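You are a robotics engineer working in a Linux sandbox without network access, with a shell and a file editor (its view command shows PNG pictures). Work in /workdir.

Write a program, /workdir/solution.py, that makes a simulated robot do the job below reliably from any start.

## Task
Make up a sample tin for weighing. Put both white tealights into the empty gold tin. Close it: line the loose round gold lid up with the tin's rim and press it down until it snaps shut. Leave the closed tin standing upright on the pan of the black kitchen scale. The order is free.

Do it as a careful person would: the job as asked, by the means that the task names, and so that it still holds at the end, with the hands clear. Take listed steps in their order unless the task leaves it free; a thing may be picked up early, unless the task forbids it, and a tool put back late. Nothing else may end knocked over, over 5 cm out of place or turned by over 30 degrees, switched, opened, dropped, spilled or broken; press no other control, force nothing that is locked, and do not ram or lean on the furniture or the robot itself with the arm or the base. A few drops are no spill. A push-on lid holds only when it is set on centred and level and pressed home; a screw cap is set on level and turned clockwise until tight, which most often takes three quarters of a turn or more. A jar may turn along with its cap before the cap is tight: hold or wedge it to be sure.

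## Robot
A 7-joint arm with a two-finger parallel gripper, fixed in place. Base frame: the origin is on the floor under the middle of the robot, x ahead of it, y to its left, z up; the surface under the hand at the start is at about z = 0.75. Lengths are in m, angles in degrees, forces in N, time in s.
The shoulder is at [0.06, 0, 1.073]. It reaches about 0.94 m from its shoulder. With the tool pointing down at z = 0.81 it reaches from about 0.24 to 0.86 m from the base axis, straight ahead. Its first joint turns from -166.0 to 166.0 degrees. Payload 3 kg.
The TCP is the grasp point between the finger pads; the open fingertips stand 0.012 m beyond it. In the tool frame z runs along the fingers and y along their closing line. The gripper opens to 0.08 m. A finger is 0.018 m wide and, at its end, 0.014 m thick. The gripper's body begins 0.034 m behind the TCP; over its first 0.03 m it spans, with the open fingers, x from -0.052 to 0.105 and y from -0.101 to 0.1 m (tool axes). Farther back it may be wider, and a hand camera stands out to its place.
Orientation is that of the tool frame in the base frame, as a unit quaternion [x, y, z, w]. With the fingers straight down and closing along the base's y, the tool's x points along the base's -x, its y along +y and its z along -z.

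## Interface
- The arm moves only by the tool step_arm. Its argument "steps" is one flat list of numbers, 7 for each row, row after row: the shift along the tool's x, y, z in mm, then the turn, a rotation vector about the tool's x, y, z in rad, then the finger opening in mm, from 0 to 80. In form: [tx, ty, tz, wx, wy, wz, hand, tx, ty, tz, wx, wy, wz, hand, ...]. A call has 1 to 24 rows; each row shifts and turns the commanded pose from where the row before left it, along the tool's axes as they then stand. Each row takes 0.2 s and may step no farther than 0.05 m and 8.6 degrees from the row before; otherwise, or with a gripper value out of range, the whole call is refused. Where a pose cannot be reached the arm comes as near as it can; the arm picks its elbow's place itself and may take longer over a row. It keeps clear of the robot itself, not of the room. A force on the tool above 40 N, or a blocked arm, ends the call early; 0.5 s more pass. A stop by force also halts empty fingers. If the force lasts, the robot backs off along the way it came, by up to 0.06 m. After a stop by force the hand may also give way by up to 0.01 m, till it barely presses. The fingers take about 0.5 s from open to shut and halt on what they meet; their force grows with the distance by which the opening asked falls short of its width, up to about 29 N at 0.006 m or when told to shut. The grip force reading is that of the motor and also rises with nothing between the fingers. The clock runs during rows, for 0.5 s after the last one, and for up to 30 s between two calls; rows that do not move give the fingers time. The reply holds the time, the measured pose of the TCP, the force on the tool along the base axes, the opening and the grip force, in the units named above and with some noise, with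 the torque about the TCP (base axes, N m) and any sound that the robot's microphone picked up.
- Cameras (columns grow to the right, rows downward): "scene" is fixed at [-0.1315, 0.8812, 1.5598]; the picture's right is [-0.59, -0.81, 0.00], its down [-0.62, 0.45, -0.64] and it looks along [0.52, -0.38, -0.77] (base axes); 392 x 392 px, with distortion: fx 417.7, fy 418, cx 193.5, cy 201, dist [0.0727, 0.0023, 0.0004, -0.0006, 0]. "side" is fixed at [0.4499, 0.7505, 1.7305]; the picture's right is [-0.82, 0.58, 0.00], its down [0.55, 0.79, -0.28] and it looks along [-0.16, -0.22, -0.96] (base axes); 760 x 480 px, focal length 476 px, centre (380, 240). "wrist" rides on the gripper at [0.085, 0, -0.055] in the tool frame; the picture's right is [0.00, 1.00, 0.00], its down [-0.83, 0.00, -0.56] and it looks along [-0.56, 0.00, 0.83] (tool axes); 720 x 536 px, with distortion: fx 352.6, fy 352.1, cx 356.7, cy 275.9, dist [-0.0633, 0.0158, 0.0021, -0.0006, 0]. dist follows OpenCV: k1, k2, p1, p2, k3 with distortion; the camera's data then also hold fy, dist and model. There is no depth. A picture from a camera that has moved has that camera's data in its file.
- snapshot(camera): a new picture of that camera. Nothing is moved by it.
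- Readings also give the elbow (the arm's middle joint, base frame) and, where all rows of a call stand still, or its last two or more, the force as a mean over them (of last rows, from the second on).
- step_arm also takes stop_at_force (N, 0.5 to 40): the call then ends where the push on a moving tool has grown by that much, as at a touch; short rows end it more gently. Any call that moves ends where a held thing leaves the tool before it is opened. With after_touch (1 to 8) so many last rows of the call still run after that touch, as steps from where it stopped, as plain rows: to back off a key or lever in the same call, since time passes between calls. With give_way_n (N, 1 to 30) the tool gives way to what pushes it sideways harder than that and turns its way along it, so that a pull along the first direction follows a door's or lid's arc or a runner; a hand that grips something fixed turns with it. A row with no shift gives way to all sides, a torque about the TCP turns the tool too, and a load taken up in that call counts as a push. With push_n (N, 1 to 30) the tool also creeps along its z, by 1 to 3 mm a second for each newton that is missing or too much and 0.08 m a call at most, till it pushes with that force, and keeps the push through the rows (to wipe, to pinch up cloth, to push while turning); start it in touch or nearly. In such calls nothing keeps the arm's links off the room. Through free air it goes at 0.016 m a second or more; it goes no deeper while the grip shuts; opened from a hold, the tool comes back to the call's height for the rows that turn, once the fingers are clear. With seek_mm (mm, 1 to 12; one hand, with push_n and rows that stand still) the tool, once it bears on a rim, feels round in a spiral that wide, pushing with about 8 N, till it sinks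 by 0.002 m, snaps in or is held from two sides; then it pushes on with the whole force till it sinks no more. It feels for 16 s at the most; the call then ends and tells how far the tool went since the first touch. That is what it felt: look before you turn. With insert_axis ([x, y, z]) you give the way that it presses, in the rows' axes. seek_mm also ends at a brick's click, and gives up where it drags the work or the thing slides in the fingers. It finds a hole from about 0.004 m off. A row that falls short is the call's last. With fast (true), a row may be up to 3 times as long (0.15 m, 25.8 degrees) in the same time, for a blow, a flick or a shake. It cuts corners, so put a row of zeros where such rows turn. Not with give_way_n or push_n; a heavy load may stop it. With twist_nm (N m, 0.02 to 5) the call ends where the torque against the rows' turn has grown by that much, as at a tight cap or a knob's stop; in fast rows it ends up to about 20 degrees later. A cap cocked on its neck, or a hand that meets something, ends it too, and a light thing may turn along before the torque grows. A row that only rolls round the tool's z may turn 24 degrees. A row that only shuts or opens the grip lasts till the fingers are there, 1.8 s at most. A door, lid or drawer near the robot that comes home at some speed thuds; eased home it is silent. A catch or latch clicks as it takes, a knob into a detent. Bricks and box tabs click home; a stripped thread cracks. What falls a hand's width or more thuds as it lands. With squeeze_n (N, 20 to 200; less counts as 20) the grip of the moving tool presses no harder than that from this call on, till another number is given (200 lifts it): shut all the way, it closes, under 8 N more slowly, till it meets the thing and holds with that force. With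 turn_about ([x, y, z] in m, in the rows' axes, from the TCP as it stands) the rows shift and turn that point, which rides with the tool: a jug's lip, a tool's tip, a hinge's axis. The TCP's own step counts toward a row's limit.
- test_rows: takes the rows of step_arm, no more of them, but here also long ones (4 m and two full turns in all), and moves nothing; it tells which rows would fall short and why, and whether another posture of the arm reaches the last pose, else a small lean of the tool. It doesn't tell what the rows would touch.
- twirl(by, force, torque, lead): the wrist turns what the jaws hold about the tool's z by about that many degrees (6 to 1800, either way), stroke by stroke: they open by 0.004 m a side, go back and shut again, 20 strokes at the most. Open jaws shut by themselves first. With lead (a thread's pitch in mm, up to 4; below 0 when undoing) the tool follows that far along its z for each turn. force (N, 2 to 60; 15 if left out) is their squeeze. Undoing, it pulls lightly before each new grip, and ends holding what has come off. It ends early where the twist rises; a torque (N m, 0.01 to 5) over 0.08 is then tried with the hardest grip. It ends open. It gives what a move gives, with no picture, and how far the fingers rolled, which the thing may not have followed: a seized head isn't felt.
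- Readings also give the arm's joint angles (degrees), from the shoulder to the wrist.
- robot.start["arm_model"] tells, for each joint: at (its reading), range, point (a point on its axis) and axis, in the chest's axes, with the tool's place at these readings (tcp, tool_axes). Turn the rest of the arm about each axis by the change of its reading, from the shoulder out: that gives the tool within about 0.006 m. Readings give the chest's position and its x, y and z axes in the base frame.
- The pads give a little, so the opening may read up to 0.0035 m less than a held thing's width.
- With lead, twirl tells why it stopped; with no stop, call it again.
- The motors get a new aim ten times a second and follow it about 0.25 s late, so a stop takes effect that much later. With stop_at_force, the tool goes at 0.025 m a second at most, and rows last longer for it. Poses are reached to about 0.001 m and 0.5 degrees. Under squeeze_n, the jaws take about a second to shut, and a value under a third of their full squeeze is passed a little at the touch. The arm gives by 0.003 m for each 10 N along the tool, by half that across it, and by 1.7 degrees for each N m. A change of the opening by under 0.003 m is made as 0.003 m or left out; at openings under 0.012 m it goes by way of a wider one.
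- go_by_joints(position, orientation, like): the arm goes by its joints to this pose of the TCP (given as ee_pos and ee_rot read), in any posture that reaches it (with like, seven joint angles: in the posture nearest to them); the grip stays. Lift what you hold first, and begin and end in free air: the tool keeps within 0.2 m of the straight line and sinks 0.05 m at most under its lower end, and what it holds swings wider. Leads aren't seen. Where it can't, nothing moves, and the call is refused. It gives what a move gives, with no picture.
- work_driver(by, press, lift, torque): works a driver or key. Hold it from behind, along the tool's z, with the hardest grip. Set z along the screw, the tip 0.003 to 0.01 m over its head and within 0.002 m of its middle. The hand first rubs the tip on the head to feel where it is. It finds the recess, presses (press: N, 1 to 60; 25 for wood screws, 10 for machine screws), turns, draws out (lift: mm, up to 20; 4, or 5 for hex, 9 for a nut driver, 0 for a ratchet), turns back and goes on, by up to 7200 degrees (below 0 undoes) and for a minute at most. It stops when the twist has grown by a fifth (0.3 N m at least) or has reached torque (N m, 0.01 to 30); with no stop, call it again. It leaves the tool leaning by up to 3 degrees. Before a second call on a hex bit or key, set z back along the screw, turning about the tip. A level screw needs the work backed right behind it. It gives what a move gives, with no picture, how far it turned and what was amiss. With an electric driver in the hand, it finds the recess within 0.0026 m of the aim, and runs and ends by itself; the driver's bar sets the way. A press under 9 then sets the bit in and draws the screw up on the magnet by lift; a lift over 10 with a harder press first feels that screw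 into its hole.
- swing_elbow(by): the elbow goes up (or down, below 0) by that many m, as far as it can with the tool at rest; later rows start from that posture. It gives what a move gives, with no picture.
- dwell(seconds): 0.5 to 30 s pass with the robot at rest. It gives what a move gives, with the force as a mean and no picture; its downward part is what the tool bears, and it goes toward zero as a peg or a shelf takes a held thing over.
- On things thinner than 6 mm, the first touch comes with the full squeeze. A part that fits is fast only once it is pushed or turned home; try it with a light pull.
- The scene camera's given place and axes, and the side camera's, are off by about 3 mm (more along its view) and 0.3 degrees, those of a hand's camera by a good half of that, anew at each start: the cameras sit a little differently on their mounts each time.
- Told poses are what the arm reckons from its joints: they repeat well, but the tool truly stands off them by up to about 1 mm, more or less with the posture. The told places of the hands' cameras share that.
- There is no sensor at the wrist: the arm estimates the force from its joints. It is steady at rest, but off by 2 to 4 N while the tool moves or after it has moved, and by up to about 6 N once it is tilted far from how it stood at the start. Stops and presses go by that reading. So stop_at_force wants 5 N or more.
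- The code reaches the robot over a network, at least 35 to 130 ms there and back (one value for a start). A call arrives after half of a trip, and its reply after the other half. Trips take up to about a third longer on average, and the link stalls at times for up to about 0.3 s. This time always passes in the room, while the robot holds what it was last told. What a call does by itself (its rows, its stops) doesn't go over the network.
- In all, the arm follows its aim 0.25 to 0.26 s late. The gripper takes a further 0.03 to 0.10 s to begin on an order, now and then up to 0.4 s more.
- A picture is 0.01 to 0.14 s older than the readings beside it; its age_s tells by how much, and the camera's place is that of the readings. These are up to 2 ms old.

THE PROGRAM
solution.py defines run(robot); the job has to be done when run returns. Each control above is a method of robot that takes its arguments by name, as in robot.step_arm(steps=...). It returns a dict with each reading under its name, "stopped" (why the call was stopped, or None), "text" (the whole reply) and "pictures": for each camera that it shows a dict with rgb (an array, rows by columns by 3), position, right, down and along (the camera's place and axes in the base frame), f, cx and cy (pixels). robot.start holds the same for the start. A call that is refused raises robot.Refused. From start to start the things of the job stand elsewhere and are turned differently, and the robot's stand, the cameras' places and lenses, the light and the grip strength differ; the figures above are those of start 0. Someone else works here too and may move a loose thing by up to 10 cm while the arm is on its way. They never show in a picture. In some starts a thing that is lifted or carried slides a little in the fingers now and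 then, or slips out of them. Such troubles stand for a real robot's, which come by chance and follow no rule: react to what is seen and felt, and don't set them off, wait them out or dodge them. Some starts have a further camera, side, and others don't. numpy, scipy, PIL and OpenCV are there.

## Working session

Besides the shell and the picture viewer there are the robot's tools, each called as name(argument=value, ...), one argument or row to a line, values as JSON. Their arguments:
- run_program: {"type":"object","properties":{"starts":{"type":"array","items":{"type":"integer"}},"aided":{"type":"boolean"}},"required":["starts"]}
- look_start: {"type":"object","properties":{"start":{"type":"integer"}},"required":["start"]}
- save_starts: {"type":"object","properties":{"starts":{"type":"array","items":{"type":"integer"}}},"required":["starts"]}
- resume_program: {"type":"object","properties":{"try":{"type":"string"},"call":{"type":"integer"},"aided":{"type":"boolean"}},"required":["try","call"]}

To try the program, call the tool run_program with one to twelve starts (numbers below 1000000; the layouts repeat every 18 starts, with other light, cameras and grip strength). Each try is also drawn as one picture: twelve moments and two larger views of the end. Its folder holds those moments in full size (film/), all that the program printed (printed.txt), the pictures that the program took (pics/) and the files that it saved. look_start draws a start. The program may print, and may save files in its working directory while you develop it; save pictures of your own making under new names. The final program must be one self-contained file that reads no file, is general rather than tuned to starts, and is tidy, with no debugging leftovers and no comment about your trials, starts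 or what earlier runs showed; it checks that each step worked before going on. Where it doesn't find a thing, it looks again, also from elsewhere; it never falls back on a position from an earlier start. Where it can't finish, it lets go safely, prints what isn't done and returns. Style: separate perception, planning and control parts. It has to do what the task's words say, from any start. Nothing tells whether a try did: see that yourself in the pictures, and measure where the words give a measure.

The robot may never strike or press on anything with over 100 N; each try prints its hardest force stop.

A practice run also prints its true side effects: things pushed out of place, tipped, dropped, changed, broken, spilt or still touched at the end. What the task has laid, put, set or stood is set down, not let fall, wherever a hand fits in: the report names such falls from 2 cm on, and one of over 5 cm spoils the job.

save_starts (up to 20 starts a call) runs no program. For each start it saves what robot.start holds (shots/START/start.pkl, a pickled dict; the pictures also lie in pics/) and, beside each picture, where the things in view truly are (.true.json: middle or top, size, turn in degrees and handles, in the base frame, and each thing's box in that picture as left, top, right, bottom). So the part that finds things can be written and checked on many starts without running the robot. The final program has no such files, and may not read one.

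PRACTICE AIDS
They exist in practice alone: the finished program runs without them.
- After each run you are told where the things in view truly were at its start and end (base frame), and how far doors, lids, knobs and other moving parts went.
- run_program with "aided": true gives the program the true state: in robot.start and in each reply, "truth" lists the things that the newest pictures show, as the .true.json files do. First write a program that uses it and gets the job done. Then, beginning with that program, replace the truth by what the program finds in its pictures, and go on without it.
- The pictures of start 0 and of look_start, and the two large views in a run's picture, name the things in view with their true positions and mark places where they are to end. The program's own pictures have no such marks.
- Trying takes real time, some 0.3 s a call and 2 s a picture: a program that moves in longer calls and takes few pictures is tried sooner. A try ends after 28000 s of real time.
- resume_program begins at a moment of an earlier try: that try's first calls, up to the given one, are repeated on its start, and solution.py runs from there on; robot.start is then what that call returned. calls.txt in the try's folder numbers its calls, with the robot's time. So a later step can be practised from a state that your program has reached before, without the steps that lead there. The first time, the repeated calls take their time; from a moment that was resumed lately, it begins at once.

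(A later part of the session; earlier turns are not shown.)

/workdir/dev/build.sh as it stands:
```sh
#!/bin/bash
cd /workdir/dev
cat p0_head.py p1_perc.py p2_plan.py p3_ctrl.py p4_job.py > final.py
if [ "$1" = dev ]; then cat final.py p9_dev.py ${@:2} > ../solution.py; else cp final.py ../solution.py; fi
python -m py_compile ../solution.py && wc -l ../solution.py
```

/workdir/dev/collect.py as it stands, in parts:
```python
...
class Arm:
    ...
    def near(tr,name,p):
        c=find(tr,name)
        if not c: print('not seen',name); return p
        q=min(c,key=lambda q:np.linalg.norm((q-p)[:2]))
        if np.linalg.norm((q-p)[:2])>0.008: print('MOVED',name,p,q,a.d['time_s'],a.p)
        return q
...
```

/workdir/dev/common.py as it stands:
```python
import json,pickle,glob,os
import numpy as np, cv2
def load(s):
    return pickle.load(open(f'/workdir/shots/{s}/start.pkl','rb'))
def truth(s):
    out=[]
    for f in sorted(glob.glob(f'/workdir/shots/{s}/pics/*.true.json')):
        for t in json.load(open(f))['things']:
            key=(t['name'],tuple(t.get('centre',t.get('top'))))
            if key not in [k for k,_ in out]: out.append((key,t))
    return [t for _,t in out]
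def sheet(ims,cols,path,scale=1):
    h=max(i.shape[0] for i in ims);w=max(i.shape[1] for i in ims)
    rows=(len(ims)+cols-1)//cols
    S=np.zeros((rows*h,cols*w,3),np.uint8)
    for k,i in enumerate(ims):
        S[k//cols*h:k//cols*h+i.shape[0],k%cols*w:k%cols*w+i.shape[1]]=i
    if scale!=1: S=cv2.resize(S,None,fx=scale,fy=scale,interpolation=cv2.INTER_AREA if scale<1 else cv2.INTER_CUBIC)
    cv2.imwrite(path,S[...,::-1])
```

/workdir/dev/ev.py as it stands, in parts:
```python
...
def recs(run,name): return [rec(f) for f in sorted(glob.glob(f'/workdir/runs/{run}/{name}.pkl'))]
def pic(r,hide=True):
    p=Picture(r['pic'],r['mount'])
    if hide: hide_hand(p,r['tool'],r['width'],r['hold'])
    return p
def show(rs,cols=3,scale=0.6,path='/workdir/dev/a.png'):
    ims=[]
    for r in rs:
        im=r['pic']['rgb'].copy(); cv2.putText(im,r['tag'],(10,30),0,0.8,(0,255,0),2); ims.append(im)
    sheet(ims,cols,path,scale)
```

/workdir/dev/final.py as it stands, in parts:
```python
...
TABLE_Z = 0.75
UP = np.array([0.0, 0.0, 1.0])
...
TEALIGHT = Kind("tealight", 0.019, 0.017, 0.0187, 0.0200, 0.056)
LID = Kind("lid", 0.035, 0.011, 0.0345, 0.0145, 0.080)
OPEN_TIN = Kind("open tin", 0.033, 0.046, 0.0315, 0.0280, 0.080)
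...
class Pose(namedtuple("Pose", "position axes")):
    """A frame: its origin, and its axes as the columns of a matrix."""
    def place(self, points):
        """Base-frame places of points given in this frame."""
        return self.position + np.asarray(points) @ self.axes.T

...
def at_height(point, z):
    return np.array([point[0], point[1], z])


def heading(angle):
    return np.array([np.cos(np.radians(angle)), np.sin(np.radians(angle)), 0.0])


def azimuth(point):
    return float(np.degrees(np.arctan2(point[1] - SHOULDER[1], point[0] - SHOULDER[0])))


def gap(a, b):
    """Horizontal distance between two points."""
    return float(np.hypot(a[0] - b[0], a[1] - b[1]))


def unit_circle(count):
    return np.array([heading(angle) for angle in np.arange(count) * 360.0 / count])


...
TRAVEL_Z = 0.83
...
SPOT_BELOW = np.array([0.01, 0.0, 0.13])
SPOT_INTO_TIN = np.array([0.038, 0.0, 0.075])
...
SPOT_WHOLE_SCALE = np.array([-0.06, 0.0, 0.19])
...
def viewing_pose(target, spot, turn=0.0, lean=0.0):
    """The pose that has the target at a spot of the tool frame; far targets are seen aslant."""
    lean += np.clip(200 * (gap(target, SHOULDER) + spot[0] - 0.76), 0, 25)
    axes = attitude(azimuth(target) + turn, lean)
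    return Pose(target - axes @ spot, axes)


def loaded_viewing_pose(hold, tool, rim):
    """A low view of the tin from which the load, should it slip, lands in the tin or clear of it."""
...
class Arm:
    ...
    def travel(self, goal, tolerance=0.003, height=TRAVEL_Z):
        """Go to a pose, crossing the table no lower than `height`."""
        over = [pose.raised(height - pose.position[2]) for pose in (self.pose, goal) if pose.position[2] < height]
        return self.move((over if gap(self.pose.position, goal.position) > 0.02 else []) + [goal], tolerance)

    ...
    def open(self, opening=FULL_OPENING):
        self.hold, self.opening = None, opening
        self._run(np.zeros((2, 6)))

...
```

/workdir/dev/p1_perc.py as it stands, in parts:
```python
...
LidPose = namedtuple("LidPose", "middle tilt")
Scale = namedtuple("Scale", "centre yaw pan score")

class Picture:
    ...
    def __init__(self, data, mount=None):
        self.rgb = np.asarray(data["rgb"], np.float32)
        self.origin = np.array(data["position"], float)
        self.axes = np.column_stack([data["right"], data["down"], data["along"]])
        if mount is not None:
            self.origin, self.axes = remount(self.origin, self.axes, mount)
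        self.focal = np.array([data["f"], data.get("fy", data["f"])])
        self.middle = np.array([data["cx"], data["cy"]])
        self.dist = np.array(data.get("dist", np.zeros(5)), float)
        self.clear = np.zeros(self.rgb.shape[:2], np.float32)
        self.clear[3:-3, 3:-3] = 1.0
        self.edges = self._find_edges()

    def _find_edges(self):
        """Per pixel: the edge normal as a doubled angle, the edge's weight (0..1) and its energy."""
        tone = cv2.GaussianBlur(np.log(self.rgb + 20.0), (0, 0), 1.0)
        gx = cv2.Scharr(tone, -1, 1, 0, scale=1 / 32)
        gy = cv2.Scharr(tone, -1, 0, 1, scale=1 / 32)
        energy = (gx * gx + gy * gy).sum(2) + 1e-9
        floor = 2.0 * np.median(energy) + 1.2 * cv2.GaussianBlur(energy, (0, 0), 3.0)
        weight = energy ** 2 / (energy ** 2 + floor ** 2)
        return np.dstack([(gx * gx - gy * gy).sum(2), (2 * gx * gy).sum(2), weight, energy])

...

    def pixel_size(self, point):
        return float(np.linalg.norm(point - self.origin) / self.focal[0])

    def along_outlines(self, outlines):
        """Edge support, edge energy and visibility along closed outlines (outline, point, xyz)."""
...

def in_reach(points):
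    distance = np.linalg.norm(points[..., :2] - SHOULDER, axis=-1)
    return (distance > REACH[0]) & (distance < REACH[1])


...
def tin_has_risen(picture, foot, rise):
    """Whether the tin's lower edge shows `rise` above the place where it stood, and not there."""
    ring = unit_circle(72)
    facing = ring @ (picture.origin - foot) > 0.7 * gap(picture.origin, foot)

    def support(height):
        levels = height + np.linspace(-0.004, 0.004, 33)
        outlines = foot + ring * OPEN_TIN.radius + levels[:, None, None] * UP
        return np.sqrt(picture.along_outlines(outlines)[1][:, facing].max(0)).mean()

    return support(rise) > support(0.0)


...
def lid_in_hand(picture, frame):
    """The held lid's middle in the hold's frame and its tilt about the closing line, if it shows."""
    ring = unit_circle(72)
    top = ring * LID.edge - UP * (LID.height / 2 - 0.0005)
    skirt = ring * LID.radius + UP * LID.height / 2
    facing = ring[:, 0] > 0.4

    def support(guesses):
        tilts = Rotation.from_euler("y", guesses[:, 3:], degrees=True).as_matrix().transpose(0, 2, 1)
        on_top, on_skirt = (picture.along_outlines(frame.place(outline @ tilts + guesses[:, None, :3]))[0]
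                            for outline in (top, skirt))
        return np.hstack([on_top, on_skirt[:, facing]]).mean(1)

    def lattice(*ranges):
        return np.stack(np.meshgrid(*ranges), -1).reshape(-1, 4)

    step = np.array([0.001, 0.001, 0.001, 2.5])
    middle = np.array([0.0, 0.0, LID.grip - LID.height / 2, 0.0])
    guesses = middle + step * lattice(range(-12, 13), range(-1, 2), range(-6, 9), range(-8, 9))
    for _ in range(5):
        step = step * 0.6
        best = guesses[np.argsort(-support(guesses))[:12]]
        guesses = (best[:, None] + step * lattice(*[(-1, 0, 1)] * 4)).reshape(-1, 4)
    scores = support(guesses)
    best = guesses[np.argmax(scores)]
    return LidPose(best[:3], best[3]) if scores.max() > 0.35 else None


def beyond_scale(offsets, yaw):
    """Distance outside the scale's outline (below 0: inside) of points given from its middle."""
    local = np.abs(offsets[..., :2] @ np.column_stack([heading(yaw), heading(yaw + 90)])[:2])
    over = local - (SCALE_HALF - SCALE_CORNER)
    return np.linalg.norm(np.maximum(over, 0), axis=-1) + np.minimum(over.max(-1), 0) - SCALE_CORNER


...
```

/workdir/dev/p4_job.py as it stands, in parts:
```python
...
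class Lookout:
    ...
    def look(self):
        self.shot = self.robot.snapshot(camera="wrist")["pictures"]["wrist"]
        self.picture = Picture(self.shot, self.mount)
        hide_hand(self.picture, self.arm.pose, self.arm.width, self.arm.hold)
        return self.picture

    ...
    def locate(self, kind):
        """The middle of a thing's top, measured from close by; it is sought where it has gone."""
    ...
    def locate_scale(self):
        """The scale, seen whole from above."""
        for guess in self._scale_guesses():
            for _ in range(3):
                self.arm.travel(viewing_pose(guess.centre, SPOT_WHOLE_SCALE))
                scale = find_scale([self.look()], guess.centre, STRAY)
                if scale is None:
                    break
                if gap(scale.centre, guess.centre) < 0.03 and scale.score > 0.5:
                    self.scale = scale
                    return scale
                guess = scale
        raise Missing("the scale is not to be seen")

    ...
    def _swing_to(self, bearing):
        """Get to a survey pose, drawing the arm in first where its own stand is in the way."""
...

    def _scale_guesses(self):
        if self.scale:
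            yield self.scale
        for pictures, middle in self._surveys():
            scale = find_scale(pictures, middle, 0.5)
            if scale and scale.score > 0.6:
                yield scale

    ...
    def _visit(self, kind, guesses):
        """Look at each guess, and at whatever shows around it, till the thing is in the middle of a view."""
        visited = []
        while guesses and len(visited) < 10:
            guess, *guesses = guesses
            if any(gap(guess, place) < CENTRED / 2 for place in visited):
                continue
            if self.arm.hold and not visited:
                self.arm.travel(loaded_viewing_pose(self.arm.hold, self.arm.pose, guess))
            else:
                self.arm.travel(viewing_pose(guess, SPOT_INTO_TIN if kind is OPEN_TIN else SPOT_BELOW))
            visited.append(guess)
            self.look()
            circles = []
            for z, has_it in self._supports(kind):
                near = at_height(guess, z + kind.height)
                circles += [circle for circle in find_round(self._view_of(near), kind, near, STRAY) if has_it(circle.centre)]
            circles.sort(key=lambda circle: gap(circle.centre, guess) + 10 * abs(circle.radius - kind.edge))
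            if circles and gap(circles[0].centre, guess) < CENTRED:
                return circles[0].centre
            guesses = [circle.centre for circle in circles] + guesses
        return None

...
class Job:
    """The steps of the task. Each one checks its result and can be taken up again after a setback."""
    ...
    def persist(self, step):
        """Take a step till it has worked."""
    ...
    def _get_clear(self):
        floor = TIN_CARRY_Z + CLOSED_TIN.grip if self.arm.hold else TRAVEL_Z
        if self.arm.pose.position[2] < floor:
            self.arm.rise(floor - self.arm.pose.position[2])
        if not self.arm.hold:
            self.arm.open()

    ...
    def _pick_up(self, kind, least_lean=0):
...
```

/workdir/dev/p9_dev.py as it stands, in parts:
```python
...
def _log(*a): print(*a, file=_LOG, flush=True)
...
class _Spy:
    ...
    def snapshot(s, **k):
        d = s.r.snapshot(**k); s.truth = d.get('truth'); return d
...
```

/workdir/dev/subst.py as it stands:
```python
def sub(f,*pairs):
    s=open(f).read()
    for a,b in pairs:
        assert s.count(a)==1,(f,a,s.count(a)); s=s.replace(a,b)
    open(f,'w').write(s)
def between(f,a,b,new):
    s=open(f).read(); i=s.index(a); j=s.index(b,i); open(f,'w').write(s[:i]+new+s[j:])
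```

```bash
cd /workdir/dev && python - <<'E'
from subst import *
sub('p1_perc.py',
("""    ring = unit_circle(72)
    top = ring * LID.edge - UP * (LID.height / 2 - 0.0005)
    skirt = ring * LID.radius + UP * LID.height / 2
""","""    ring, bevel = unit_circle(72), 0.0005
    top = ring * (LID.edge - bevel) - UP * (LID.height / 2 - bevel)
    skirt = ring * (LID.radius - bevel) + UP * LID.height / 2
"""))
sub('p4_job.py',
("""                self.arm.travel(viewing_pose(guess.centre, SPOT_WHOLE_SCALE))
""","""                self._go_to(viewing_pose(guess.centre, SPOT_WHOLE_SCALE))
"""),
("""    def _scale_guesses(self):""","""    def _go_to(self, pose):
        \"\"\"Go to a viewing pose, swinging round the base if it is far; gives whether the hand got about there.\"\"\"
        if abs(azimuth(pose.position) - azimuth(self.arm.pose.position)) > 60:
            self._swing_to(azimuth(pose.position))
        return self.arm.travel(pose) < 0.05

    def _scale_guesses(self):"""),
("""                self.arm.travel(loaded_viewing_pose(self.arm.hold, self.arm.pose, guess))
            else:
                self.arm.travel(viewing_pose(guess, SPOT_INTO_TIN if kind is OPEN_TIN else SPOT_BELOW))
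            visited.append(guess)
""","""                view = loaded_viewing_pose(self.arm.hold, self.arm.pose, guess)
            else:
                view = viewing_pose(guess, SPOT_INTO_TIN if kind is OPEN_TIN else SPOT_BELOW)
            visited.append(guess)
            if not self._go_to(view):
                continue
"""))
E
cat > d_coll.py <<'E'
def run(robot):
    robot = _Spy(robot); job = Job(robot); arm, lo = job.arm, job.lookout
    rng = np.random.default_rng(int(np.asarray(robot.start['pictures']['scene']['rgb']).sum()))
    job.persist(job.get_ready)
    def tilted_views(kind, place):
        for turn in (-115, 0, 115):
            arm.travel(viewing_pose(at_height(place, TABLE_Z + 0.02), SPOT_BELOW, turn)); lo.look()
    for kind, name, offs, n in ((TEALIGHT, 'tealight', (0.036, 0.046), 3), (LID, 'tin lid', (0.036, 0.055), 2)):
        for i in range(n):
            try:
                job._pick_up(kind)
                rim = lo.locate(OPEN_TIN)
                p = at_height(rim, TRAVEL_Z) + heading(rng.uniform(0, 360)) * rng.uniform(*offs)
                arm.travel(Pose(p, arm.pose.axes)); arm.open()
            except Setback as e:
                print(e); job._get_clear(); break
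            arm.travel(viewing_pose(at_height(p, TABLE_Z + 0.02), SPOT_BELOW)); robot.snapshot(camera='wrist')
            ts = sorted([t for t in robot.truth if t['name'] == name], key=lambda t: gap(t['centre'], p))
            if not ts: break
            t = ts[0]; _log('DROP', t); print(name, round(gap(p, rim), 3), t['centre'], t['tilt'], round(gap(t['centre'], rim), 3))
            if 10 < t['tilt'] < 170:
                tilted_views(kind, np.array(t['centre']) + heading(rng.uniform(0, 360)) * rng.uniform(0.0, 0.05)); break
            lo.places[kind].append(at_height(t['centre'], TABLE_Z + kind.height))
E
./build.sh dev d_coll.py
```

```text
1145 ../solution.py
```

run_program(
  starts=[37,38,39,40,41,42],
  aided=true,
)

```text
start 37: the program ran to its end; ended at 97 s after 76 calls; force stops 0; side effects: none; picture: runs/016_start37/film.png
truly, at the start (base frame, m): tealight middle [0.42, 0.42, 0.758], turned 0.0 degrees; candle tin middle [0.28, 0.45, 0.773], turned 0.0 degrees; tealight middle [0.18, 0.57, 0.758], turned 0.0 degrees; kitchen scale pan top [0.4, 0.688, 0.768], turned 0.0 degrees; kitchen scale tare button middle [0.455, 0.584, 0.769], slid to -0.0 (shut 0.0, open 0.002); tin lid middle [0.15, 0.45, 0.755], turned 0.0 degrees
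truly, at the end (base frame, m): tealight middle [0.216, 0.447, 0.758], turned -45.0 degrees; candle tin middle [0.28, 0.45, 0.773], turned 0.0 degrees; tealight middle [0.18, 0.57, 0.758], turned 0.0 degrees; kitchen scale pan top [0.4, 0.688, 0.768], turned 0.0 degrees; tin lid middle [0.314, 0.447, 0.785], turned 82.0 degrees; kitchen scale tare button middle [0.455, 0.584, 0.769], slid to -0.0 (shut 0.0, open 0.002); kitchen scale middle [0.4, 0.67, 0.759], turned 0.0 degrees; wooden wick holder middle [-0.005, 0.64, 0.751], turned 95.0 degrees; stirring stick middle [0.253, 0.81, 0.829], turned 0.0 degrees; stirrer pot middle [0.23, 0.81, 0.79], turned 0.0 degrees; wooden wick holder middle [-0.035, 0.64, 0.751], turned 88.0 degrees
truly, parts that move: kitchen scale tare button slides from 0 (shut) to 2 (open) mm: -0 at the start, -0 to -0 on the way, -0 at the end
tealight 0.038 [0.304, 0.522, 0.758] 180 0.077
tealight 0.039 [0.225, 0.397, 0.758] 0 0.075
tealight 0.045 [0.216, 0.447, 0.758] 180 0.063
tin lid 0.054 [0.314, 0.447, 0.785] 67 0.035

start 38: the program ran to its end; ended at 97 s after 77 calls; force stops 0; side effects: none; picture: runs/016_start38/film.png
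truly, at the start (base frame, m): tealight middle [0.32, 0.42, 0.758], turned 0.0 degrees; candle tin middle [0.18, 0.45, 0.773], turned 0.0 degrees; tealight middle [0.08, 0.57, 0.758], turned 0.0 degrees; kitchen scale pan top [0.3, 0.688, 0.768], turned 0.0 degrees; tin lid middle [0.05, 0.45, 0.755], turned 0.0 degrees; kitchen scale tare button middle [0.355, 0.584, 0.769], slid to -0.0 (shut 0.0, open 0.002)
truly, at the end (base frame, m): tealight middle [0.201, 0.369, 0.758], turned 48.0 degrees; candle tin middle [0.18, 0.45, 0.773], turned 0.0 degrees; tealight middle [0.08, 0.57, 0.758], turned 0.0 degrees; kitchen scale pan top [0.3, 0.688, 0.768], turned 0.0 degrees; tin lid middle [0.205, 0.48, 0.782], turned 112.0 degrees; kitchen scale tare button middle [0.355, 0.584, 0.769], slid to -0.0 (shut 0.0, open 0.002); kitchen scale middle [0.3, 0.67, 0.759], turned 0.0 degrees; stirring stick middle [0.153, 0.81, 0.829], turned 0.0 degrees; stirrer pot middle [0.13, 0.81, 0.79], turned 0.0 degrees; wooden wick holder middle [-0.105, 0.64, 0.751], turned 95.0 degrees; wooden wick holder middle [-0.135, 0.64, 0.751], turned 88.0 degrees; fragrance bottle cap middle [0.024, 0.849, 0.805], turned 14.0 degrees; fragrance bottle middle [0.024, 0.849, 0.779], turned 14.0 degrees; fragrance bottle cap middle [-0.038, 0.831, 0.805], turned 2.0 degrees; fragrance bottle middle [-0.038, 0.831, 0.779], turned 2.0 degrees; short candle wick middle [-0.195, 0.63, 0.756], turned 96.0 degrees
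truly, parts that move: kitchen scale tare button slides from 0 (shut) to 2 (open) mm: -0 at the start, -0 to -0 on the way, -0 at the end; melter power switch turns from 0 (shut) to 90 (open) degrees: 90 at the start, 90 to 90 on the way, 90 at the end; dial turns from 0 (shut) to 355 (open) degrees: 0 at the start, 0 to 0 on the way, 0 at the end
tealight 0.044 [0.266, 0.539, 0.758] 180 0.124
tealight 0.038 [0.124, 0.405, 0.758] 0 0.071
tealight 0.038 [0.201, 0.369, 0.758] 180 0.084
tin lid 0.055 [0.205, 0.48, 0.782] 54 0.039

start 39: the program ran to its end; ended at 119 s after 94 calls; force stops 0; side effects: none; picture: runs/016_start39/film.png
truly, at the start (base frame, m): tealight middle [0.27, 0.47, 0.758], turned 0.0 degrees; candle tin middle [0.13, 0.5, 0.773], turned 0.0 degrees; tealight middle [0.03, 0.62, 0.758], turned 0.0 degrees; kitchen scale pan top [0.25, 0.738, 0.768], turned 0.0 degrees; tin lid middle [0.0, 0.5, 0.755], turned 0.0 degrees
truly, at the end (base frame, m): tealight middle [0.179, 0.455, 0.758], turned 134.0 degrees; candle tin middle [0.13, 0.499, 0.773], turned 0.0 degrees; tealight middle [0.03, 0.62, 0.758], turned 0.0 degrees; kitchen scale pan top [0.25, 0.738, 0.768], turned 0.0 degrees; tin lid middle [0.126, 0.545, 0.783], turned -62.0 degrees; kitchen scale tare button middle [0.305, 0.634, 0.769], slid to -0.0 (shut 0.0, open 0.002); kitchen scale middle [0.25, 0.72, 0.759], turned 0.0 degrees; stirring stick middle [0.103, 0.86, 0.829], turned 0.0 degrees; wooden wick holder middle [-0.155, 0.69, 0.751], turned 95.0 degrees; stirrer pot middle [0.08, 0.86, 0.79], turned 0.0 degrees; wooden wick holder middle [-0.185, 0.69, 0.751], turned 88.0 degrees; fragrance bottle cap middle [-0.026, 0.899, 0.805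], turned 14.0 degrees; short candle wick middle [-0.245, 0.68, 0.756], turned 96.0 degrees; fragrance bottle middle [-0.026, 0.899, 0.779], turned 14.0 degrees; fragrance bottle cap middle [-0.088, 0.881, 0.805], turned 2.0 degrees; fragrance bottle middle [-0.088, 0.881, 0.779], turned 2.0 degrees
truly, parts that move: kitchen scale tare button slides from 0 (shut) to 2 (open) mm: -0 at the start, -0 to -0 on the way, -0 at the end
tealight 0.042 [0.076, 0.463, 0.758] 180 0.064
tealight 0.037 [0.101, 0.421, 0.758] 0 0.083
tealight 0.043 [0.178, 0.455, 0.758] 180 0.065
tin lid 0.049 [0.084, 0.399, 0.755] 180 0.11
tin lid 0.054 [0.126, 0.545, 0.783] 119 0.046

start 40: the program ran to its end; ended at 100 s after 78 calls; force stops 0; side effects: none; picture: runs/016_start40/film.png
truly, at the start (base frame, m): tealight middle [0.32, 0.42, 0.758], turned 0.0 degrees; candle tin middle [0.18, 0.45, 0.773], turned 0.0 degrees; tealight middle [0.08, 0.57, 0.758], turned 0.0 degrees; kitchen scale pan top [0.3, 0.688, 0.768], turned 0.0 degrees; tin lid middle [0.05, 0.45, 0.755], turned 0.0 degrees; wooden wick holder middle [-0.105, 0.64, 0.751], turned 95.0 degrees; wooden wick holder middle [-0.135, 0.64, 0.751], turned 88.0 degrees; short candle wick middle [-0.195, 0.63, 0.756], turned 96.0 degrees; short candle wick middle [-0.22, 0.63, 0.756], turned 93.0 degrees; short candle wick middle [-0.246, 0.63, 0.756], turned 90.0 degrees; fragrance bottle cap middle [-0.1, 0.825, 0.805], turned -10.0 degrees; fragrance bottle cap middle [-0.038, 0.831, 0.805], turned 2.0 degrees; fragrance bottle middle [-0.1, 0.825, 0.779], turned -10.0 degrees; wooden gift tag middle [-0.245, 0.76, 0.751], turned 3.0 degrees; fragrance bottle middle [-0.038, 0.831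, 0.779], turned 2.0 degrees; fragrance bottle cap middle [0.024, 0.849, 0.805], turned 14.0 degrees
truly, at the end (base frame, m): tealight middle [0.214, 0.317, 0.758], turned -47.0 degrees; candle tin middle [0.18, 0.45, 0.773], turned 0.0 degrees; tealight middle [0.08, 0.57, 0.758], turned 0.0 degrees; kitchen scale pan top [0.3, 0.688, 0.768], turned 0.0 degrees; tin lid middle [0.218, 0.447, 0.783], turned 91.0 degrees; kitchen scale tare button middle [0.355, 0.584, 0.769], slid to -0.0 (shut 0.0, open 0.002); kitchen scale middle [0.3, 0.67, 0.759], turned 0.0 degrees; stirring stick middle [0.153, 0.81, 0.829], turned 0.0 degrees; stirrer pot middle [0.13, 0.81, 0.79], turned 0.0 degrees; wooden wick holder middle [-0.105, 0.64, 0.751], turned 95.0 degrees
truly, parts that move: kitchen scale tare button slides from 0 (shut) to 2 (open) mm: -0 at the start, -0 to -0 on the way, -0 at the end
tealight 0.046 [0.141, 0.5, 0.758] 180 0.064
tealight 0.04 [0.178, 0.286, 0.758] 180 0.163
tealight 0.037 [0.214, 0.317, 0.758] 0 0.136
tin lid 0.047 [0.218, 0.447, 0.783] 60 0.039

start 41: the program ran to its end; ended at 96 s after 75 calls; force stops 0; side effects: none; picture: runs/016_start41/film.png
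truly, at the start (base frame, m): tealight middle [0.27, 0.42, 0.758], turned 0.0 degrees; candle tin middle [0.13, 0.45, 0.773], turned 0.0 degrees; tealight middle [0.03, 0.57, 0.758], turned 0.0 degrees; kitchen scale pan top [0.25, 0.688, 0.768], turned 0.0 degrees; tin lid middle [0.0, 0.45, 0.755], turned 0.0 degrees; wooden wick holder middle [-0.155, 0.64, 0.751], turned 95.0 degrees; short candle wick middle [-0.245, 0.63, 0.756], turned 96.0 degrees; wooden wick holder middle [-0.185, 0.64, 0.751], turned 88.0 degrees; short candle wick middle [-0.27, 0.63, 0.756], turned 93.0 degrees; short candle wick middle [-0.296, 0.63, 0.756], turned 90.0 degrees; fragrance bottle cap middle [-0.15, 0.825, 0.805], turned -10.0 degrees; fragrance bottle cap middle [-0.088, 0.831, 0.805], turned 2.0 degrees; wooden gift tag middle [-0.295, 0.76, 0.751], turned 3.0 degrees; fragrance bottle middle [-0.15, 0.825, 0.779], turned -10.0 degrees; fragrance bottle middle [-0.088, 0.831, 0.779], turned 2.0 degrees
truly, at the end (base frame, m): tealight middle [0.06, 0.473, 0.758], turned 58.0 degrees; candle tin middle [0.13, 0.45, 0.773], turned 0.0 degrees; tealight middle [0.03, 0.57, 0.758], turned 0.0 degrees; kitchen scale pan top [0.25, 0.688, 0.768], turned 0.0 degrees; tin lid middle [0.084, 0.465, 0.789], turned 104.0 degrees; kitchen scale tare button middle [0.305, 0.584, 0.769], slid to -0.0 (shut 0.0, open 0.002); kitchen scale middle [0.25, 0.67, 0.759], turned 0.0 degrees; stirring stick middle [0.103, 0.81, 0.829], turned 0.0 degrees; wooden wick holder middle [-0.155, 0.64, 0.751], turned 95.0 degrees; stirrer pot middle [0.08, 0.81, 0.79], turned 0.0 degrees; wooden wick holder middle [-0.185, 0.64, 0.751], turned 88.0 degrees; short candle wick middle [-0.245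, 0.63, 0.756], turned 96.0 degrees; fragrance bottle cap middle [-0.026, 0.849, 0.805], turned 14.0 degrees; fragrance bottle middle [-0.026, 0.849, 0.779], turned 14.0 degrees; fragrance bottle cap middle [-0.088, 0.831, 0.805], turned 2.0 degrees; short candle wick middle [-0.27, 0.63, 0.756], turned 93.0 degrees
truly, parts that move: kitchen scale tare button slides from 0 (shut) to 2 (open) mm: -0 at the start, -0 to -0 on the way, -0 at the end
tealight 0.043 [0.074, 0.418, 0.758] 180 0.064
tealight 0.038 [0.092, 0.513, 0.758] 0 0.073
tealight 0.04 [0.06, 0.473, 0.758] 180 0.073
tin lid 0.049 [0.084, 0.465, 0.789] 29 0.048

start 42: the program ran to its end; ended at 98 s after 78 calls; force stops 0; side effects: none; picture: runs/016_start42/film.png
truly, at the start (base frame, m): tealight middle [0.27, 0.47, 0.758], turned 0.0 degrees; candle tin middle [0.13, 0.5, 0.773], turned 0.0 degrees; tealight middle [0.03, 0.62, 0.758], turned 0.0 degrees; kitchen scale pan top [0.25, 0.738, 0.768], turned 0.0 degrees; tin lid middle [0.0, 0.5, 0.755], turned 0.0 degrees
truly, at the end (base frame, m): tealight middle [0.055, 0.513, 0.758], turned -174.0 degrees; candle tin middle [0.13, 0.5, 0.773], turned 0.0 degrees; tealight middle [0.03, 0.62, 0.758], turned 0.0 degrees; kitchen scale pan top [0.25, 0.738, 0.768], turned 0.0 degrees; tin lid middle [0.165, 0.513, 0.783], turned 95.0 degrees; kitchen scale tare button middle [0.305, 0.634, 0.769], slid to -0.0 (shut 0.0, open 0.002); kitchen scale middle [0.25, 0.72, 0.759], turned 0.0 degrees; stirring stick middle [0.103, 0.86, 0.829], turned 0.0 degrees; stirrer pot middle [0.08, 0.86, 0.79], turned 0.0 degrees; wooden wick holder middle [-0.155, 0.69, 0.751], turned 95.0 degrees; wooden wick holder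 middle [-0.185, 0.69, 0.751], turned 88.0 degrees; fragrance bottle cap middle [-0.026, 0.899, 0.805], turned 14.0 degrees; fragrance bottle middle [-0.026, 0.899, 0.779], turned 14.0 degrees; short candle wick middle [-0.245, 0.68, 0.756], turned 96.0 degrees; fragrance bottle cap middle [-0.088, 0.881, 0.805], turned 2.0 degrees; fragrance bottle middle [-0.088, 0.881, 0.779], turned 2.0 degrees
truly, parts that move: kitchen scale tare button slides from 0 (shut) to 2 (open) mm: -0 at the start, -0 to -0 on the way, -0 at the end
tealight 0.038 [0.102, 0.574, 0.758] 180 0.08
tealight 0.043 [0.109, 0.56, 0.758] 0 0.065
tealight 0.039 [0.055, 0.513, 0.758] 180 0.076
tin lid 0.042 [0.165, 0.513, 0.783] 58 0.038
```

```bash
cd /workdir/dev && grep -h "DROP" ../runs/016_start37/log.txt | tail -1; cat > v5.py <<'E'
from ev import *
show(recs('016_*','*tilted*'),6,0.42)
E
python v5.py
```

```text
DROP {'name': 'tin lid', 'centre': [0.314, 0.447, 0.785], 'size': [0.072, 0.07, 0.011], 'yaw': 82.0, 'tilt': 67, 'foot_top_z': [0.744, 0.826]}
```

View /workdir/dev/a.png

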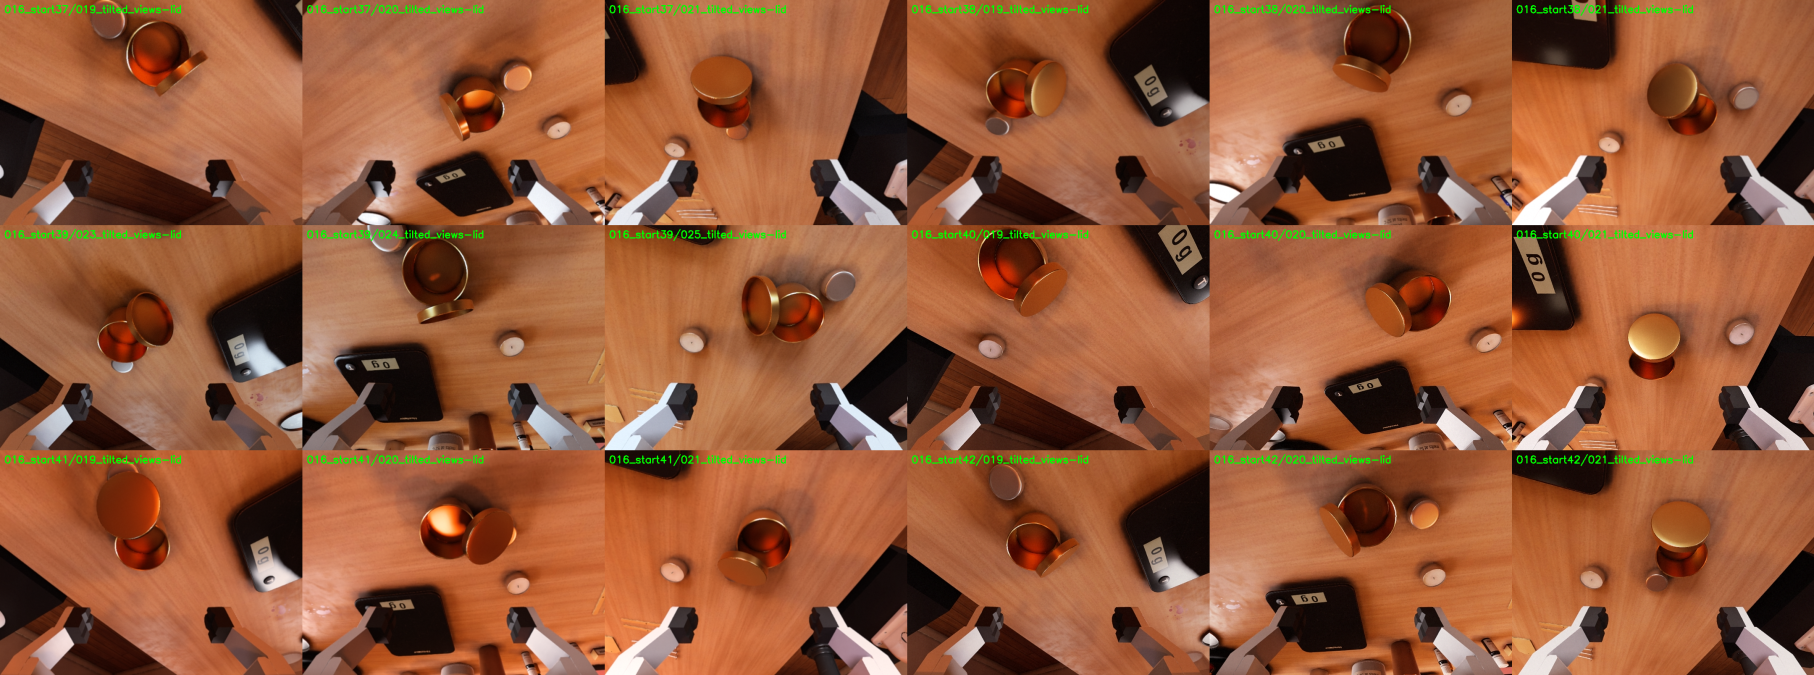

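```bash
cd /workdir/dev && python - <<'E'
from subst import *
sub('p1_perc.py',
('''Scale = namedtuple(''','''# A thing that does not lie flat: its upper face is tilted toward `bearing`.
Aslant = namedtuple("Aslant", "middle bearing tilt")
Scale = namedtuple('''),
('''        self.edges = self._find_edges()

    def _find_edges(self):''','''        self.edges = self._find_edges(1.0)

    def _find_edges(self, blur):'''),
('''np.log(self.rgb + 20.0), (0, 0), 1.0)''','''np.log(self.rgb + 20.0), (0, 0), blur)'''),
('''cv2.GaussianBlur(energy, (0, 0), 3.0)''','''cv2.GaussianBlur(energy, (0, 0), 3.0 * blur)'''),
('''    def pixel_size(self, point):''','''    def blurred(self, blur):
        """A copy with edges about this many pixels wide, for a coarse search."""
        picture = copy.copy(self)
        picture.edges = self._find_edges(blur)
        return picture

    def pixel_size(self, point):'''),
('''def in_reach(points):''','''def lattice(*ranges):
    return np.stack(np.meshgrid(*ranges), -1).reshape(-1, len(ranges))


def around_best(guesses, scores, step, count):
    """The best guesses, each with its neighbours at one step's distance."""
    best = guesses[np.argsort(-scores)[:count]]
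    return (best[:, None] + step * lattice(*[(-1, 0, 1)] * len(step))).reshape(-1, len(step))


def in_reach(points):'''),
('''    def lattice(*ranges):
        return np.stack(np.meshgrid(*ranges), -1).reshape(-1, 4)

''',''),
('''        best = guesses[np.argsort(-support(guesses))[:12]]
        guesses = (best[:, None] + step * lattice(*[(-1, 0, 1)] * 4)).reshape(-1, 4)
''','''        guesses = around_best(guesses, support(guesses), step, 12)
'''),
('''def beyond_scale(offsets, yaw):''','''def rim_support(pictures, kind, guesses):
    """How well the pictures show the two rims of a thing at each guess (middle, bearing, tilt)."""
    axes = Rotation.from_euler("ZY", guesses[:, 3:], degrees=True).as_matrix().transpose(0, 2, 1)
    outward, face = np.tile(unit_circle(20), (2, 1)) @ axes, np.repeat([UP, -UP], 20, 0) @ axes
    rims = guesses[:, None, :3] + outward * kind.edge + face * kind.height / 2
    total = count = 0.0
    for picture in pictures:
        sight = picture.origin - rims
        support, _, seen = (part.reshape(-1, 40) for part in picture.along_outlines(rims.reshape(-1, 20, 3)))
        seen &= ((sight * outward).sum(2) > 0) | ((sight * face).sum(2) > 0)
        total, count = total + (support * seen).sum(1), count + seen.sum(1)
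    return total / np.maximum(count, 20 * len(pictures))


def find_aslant(pictures, kind, near):
    """A thing that leans or stands on its edge around `near`, from pictures taken all round it."""
    step = np.array([0.005, 0.005, 0.005, 20, 15])
    guesses = np.r_[near[:2], 0, 0, 0] + step * lattice(range(-14, 15), range(-14, 15), [0], range(18), range(7))
    tilt = np.radians(guesses[:, 4])
    guesses[:, 2] = TABLE_Z + kind.radius * np.sin(tilt) + kind.height / 2 * np.cos(tilt)
    for blur in (4.0, 3.0, 2.0, 1.5, 1.0, 1.0, 1.0):
        coarse = [picture.blurred(blur) for picture in pictures]
        scores = np.concatenate([rim_support(coarse, kind, part) for part in np.array_split(guesses, 20)])
        best, step = guesses[np.argmax(scores)], step * 0.6
        guesses = around_best(guesses, scores, step, 30)
        print(blur,scores.max().round(2),best[:3]*1000,best[3:])
    return Aslant(best[:3], *best[3:]) if scores.max() > 0.4 and abs(best[4]) > 8 else None


def beyond_scale(offsets, yaw):'''))
E
./build.sh dev > /dev/null; cat > e11.py <<'E'
from ev import *
import time
for d in sorted(glob.glob('/workdir/runs/016_*')):
    rs=recs(d.split('/')[-1],'*tilted*'); near=rs[1]['tool'].place(SPOT_BELOW)
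    t=[x for x in rs[1]['truth'] if x['name']=='tin lid'][0]; t0=time.time()
    print(d,t['centre'],t['tilt'],t['yaw']); print(find_aslant([pic(r) for r in rs],LID,near),time.time()-t0)
rs=recs('015_start31','01[567]_*'); print(find_aslant([pic(r) for r in rs],TEALIGHT,rs[0]['tool'].place(SPOT_BELOW)))
E
python e11.py
```

```text
/workdir/runs/016_start37 [0.314, 0.447, 0.785] 67 82.0
4.0 0.27 [279.83 450.1  778.64] [320.  45.]
3.0 0.33 [311.83 448.1  785.23] [352.  66.]
2.0 0.41 [313.63 446.9  785.23] [344.8  66. ]
1.5 0.5 [312.91 446.9  784.51] [347.68  66.  ]
1.0 0.5 [312.91 446.9  785.16] [347.68  67.94]
1.0 0.5 [312.83 447.02 785.12] [346.53  67.7 ]
1.0 0.53 [312.91 446.51 785.39] [347.68  67.48]
Aslant(middle=array([0.31, 0.45, 0.79]), bearing=np.float64(347.68), tilt=np.float64(67.47744)) 4.29647970199585
/workdir/runs/016_start38 [0.205, 0.48, 0.782] 54 112.0
4.0 0.32 [205.38 477.38 778.64] [40. 45.]
3.0 0.59 [205.38 479.38 781.64] [48. 54.]
2.0 0.61 [205.18 479.38 781.64] [48. 54.]
1.5 0.64 [204.66 480.38 782.72] [47.2 54. ]
1.0 0.62 [204.73 480.03 782.29] [47.2 54. ]
1.0 0.62 [204.66 480.12 782.03] [47.2 54. ]
1.0 0.62 [204.66 480.12 782.23] [47.2 54. ]
Aslant(middle=array([0.2 , 0.48, 0.78]), bearing=np.float64(47.2), tilt=np.float64(54.0)) 4.054810523986816
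/workdir/runs/016_start39 [0.126, 0.545, 0.783] 119 -62.0
4.0 0.36 [122.99 547.36 783.06] [100.  60.]
3.0 0.4 [124.99 547.36 780.06] [100.  60.]
2.0 0.54 [124.19 545.36 782.23] [100.   60.6]
1.5 0.52 [124.79 545.36 782.35] [100.   60.6]
1.0 0.54 [124.83 545.51 782.51] [100.    61.94]
1.0 0.6 [124.83 545.51 782.37] [101.04  61.94]
1.0 0.6 [124.79 545.49 782.48] [101.56  61.3 ]
Aslant(middle=array([0.12, 0.55, 0.78]), bearing=np.float64(101.5552), tilt=np.float64(61.296)) 4.182276964187622
/workdir/runs/016_start40 [0.218, 0.447, 0.783] 60 91.0
4.0 0.41 [218.59 447.23 783.06] [ 0. 60.]
3.0 0.57 [216.59 447.23 783.06] [ 0. 60.]
2.0 0.62 [216.59 446.03 781.86] [ 0. 60.]
1.5 0.59 [216.31 446.03 781.86] [ 0.8 60. ]
1.0 0.53 [216.59 446.15 781.98] [ 2.59 60.  ]
1.0 0.56 [216.79 446.15 782.29] [ 1.56 60.  ]
1.0 0.56 [216.79 446.39 782.45] [ 1.56 60.47]
Aslant(middle=array([0.22, 0.45, 0.78]), bearing=np.float64(1.5551999999999997), tilt=np.float64(60.46656)) 3.891231060028076
/workdir/runs/016_start41 [0.084, 0.465, 0.789] 29 104.0
4.0 0.27 [133.9  446.31 772.26] [180.  30.]
3.0 0.3 [136.9  446.31 769.26] [152.  39.]
2.0 0.3 [135.7  446.31 772.26] [124.8  39. ]
1.5 0.29 [129.1  451.31 781.64] [163.68  33.84]
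1.0 0.27 [129.1  451.31 782.07] [163.68  33.84]
1.0 0.27 [129.49 451.31 781.68] [164.08  33.84]
1.0 0.28 [129.26 451.08 781.68] [164.44  33.84]
None 3.919461727142334
/workdir/runs/016_start42 [0.165, 0.513, 0.783] 58 95.0
4.0 0.31 [166.17 511.61 783.06] [20. 60.]
3.0 0.32 [163.17 511.61 783.06] [20. 60.]
2.0 0.41 [164.97 512.81 783.06] [12.8 60. ]
1.5 0.47 [164.97 512.33 783.06] [15.68 56.76]
1.0 0.51 [164.54 512.81 782.41] [15.68 58.06]
1.0 0.54 [164.54 512.55 783.13] [15.68 59.22]
1.0 0.55 [164.54 512.48 783.37] [14.75 59.22]
Aslant(middle=array([0.16, 0.51, 0.78]), bearing=np.float64(14.74688), tilt=np.float64(59.2224)) 3.9381630420684814
4.0 0.45 [ 399.15 -183.36  758.5 ] [80.  0.]
3.0 0.51 [ 397.15 -183.36  760.13] [28.  6.]
2.0 0.49 [ 397.15 -183.36  761.33] [28.  6.]
1.5 0.5 [ 397.15 -182.28  762.41] [24.32  6.  ]
1.0 0.47 [ 397.8  -182.28  763.01] [24.32  0.82]
1.0 0.47 [ 397.58 -182.67  762.41] [23.56  2.76]
1.0 0.48 [ 397.58 -182.51  762.43] [23.87  2.76]
None
```

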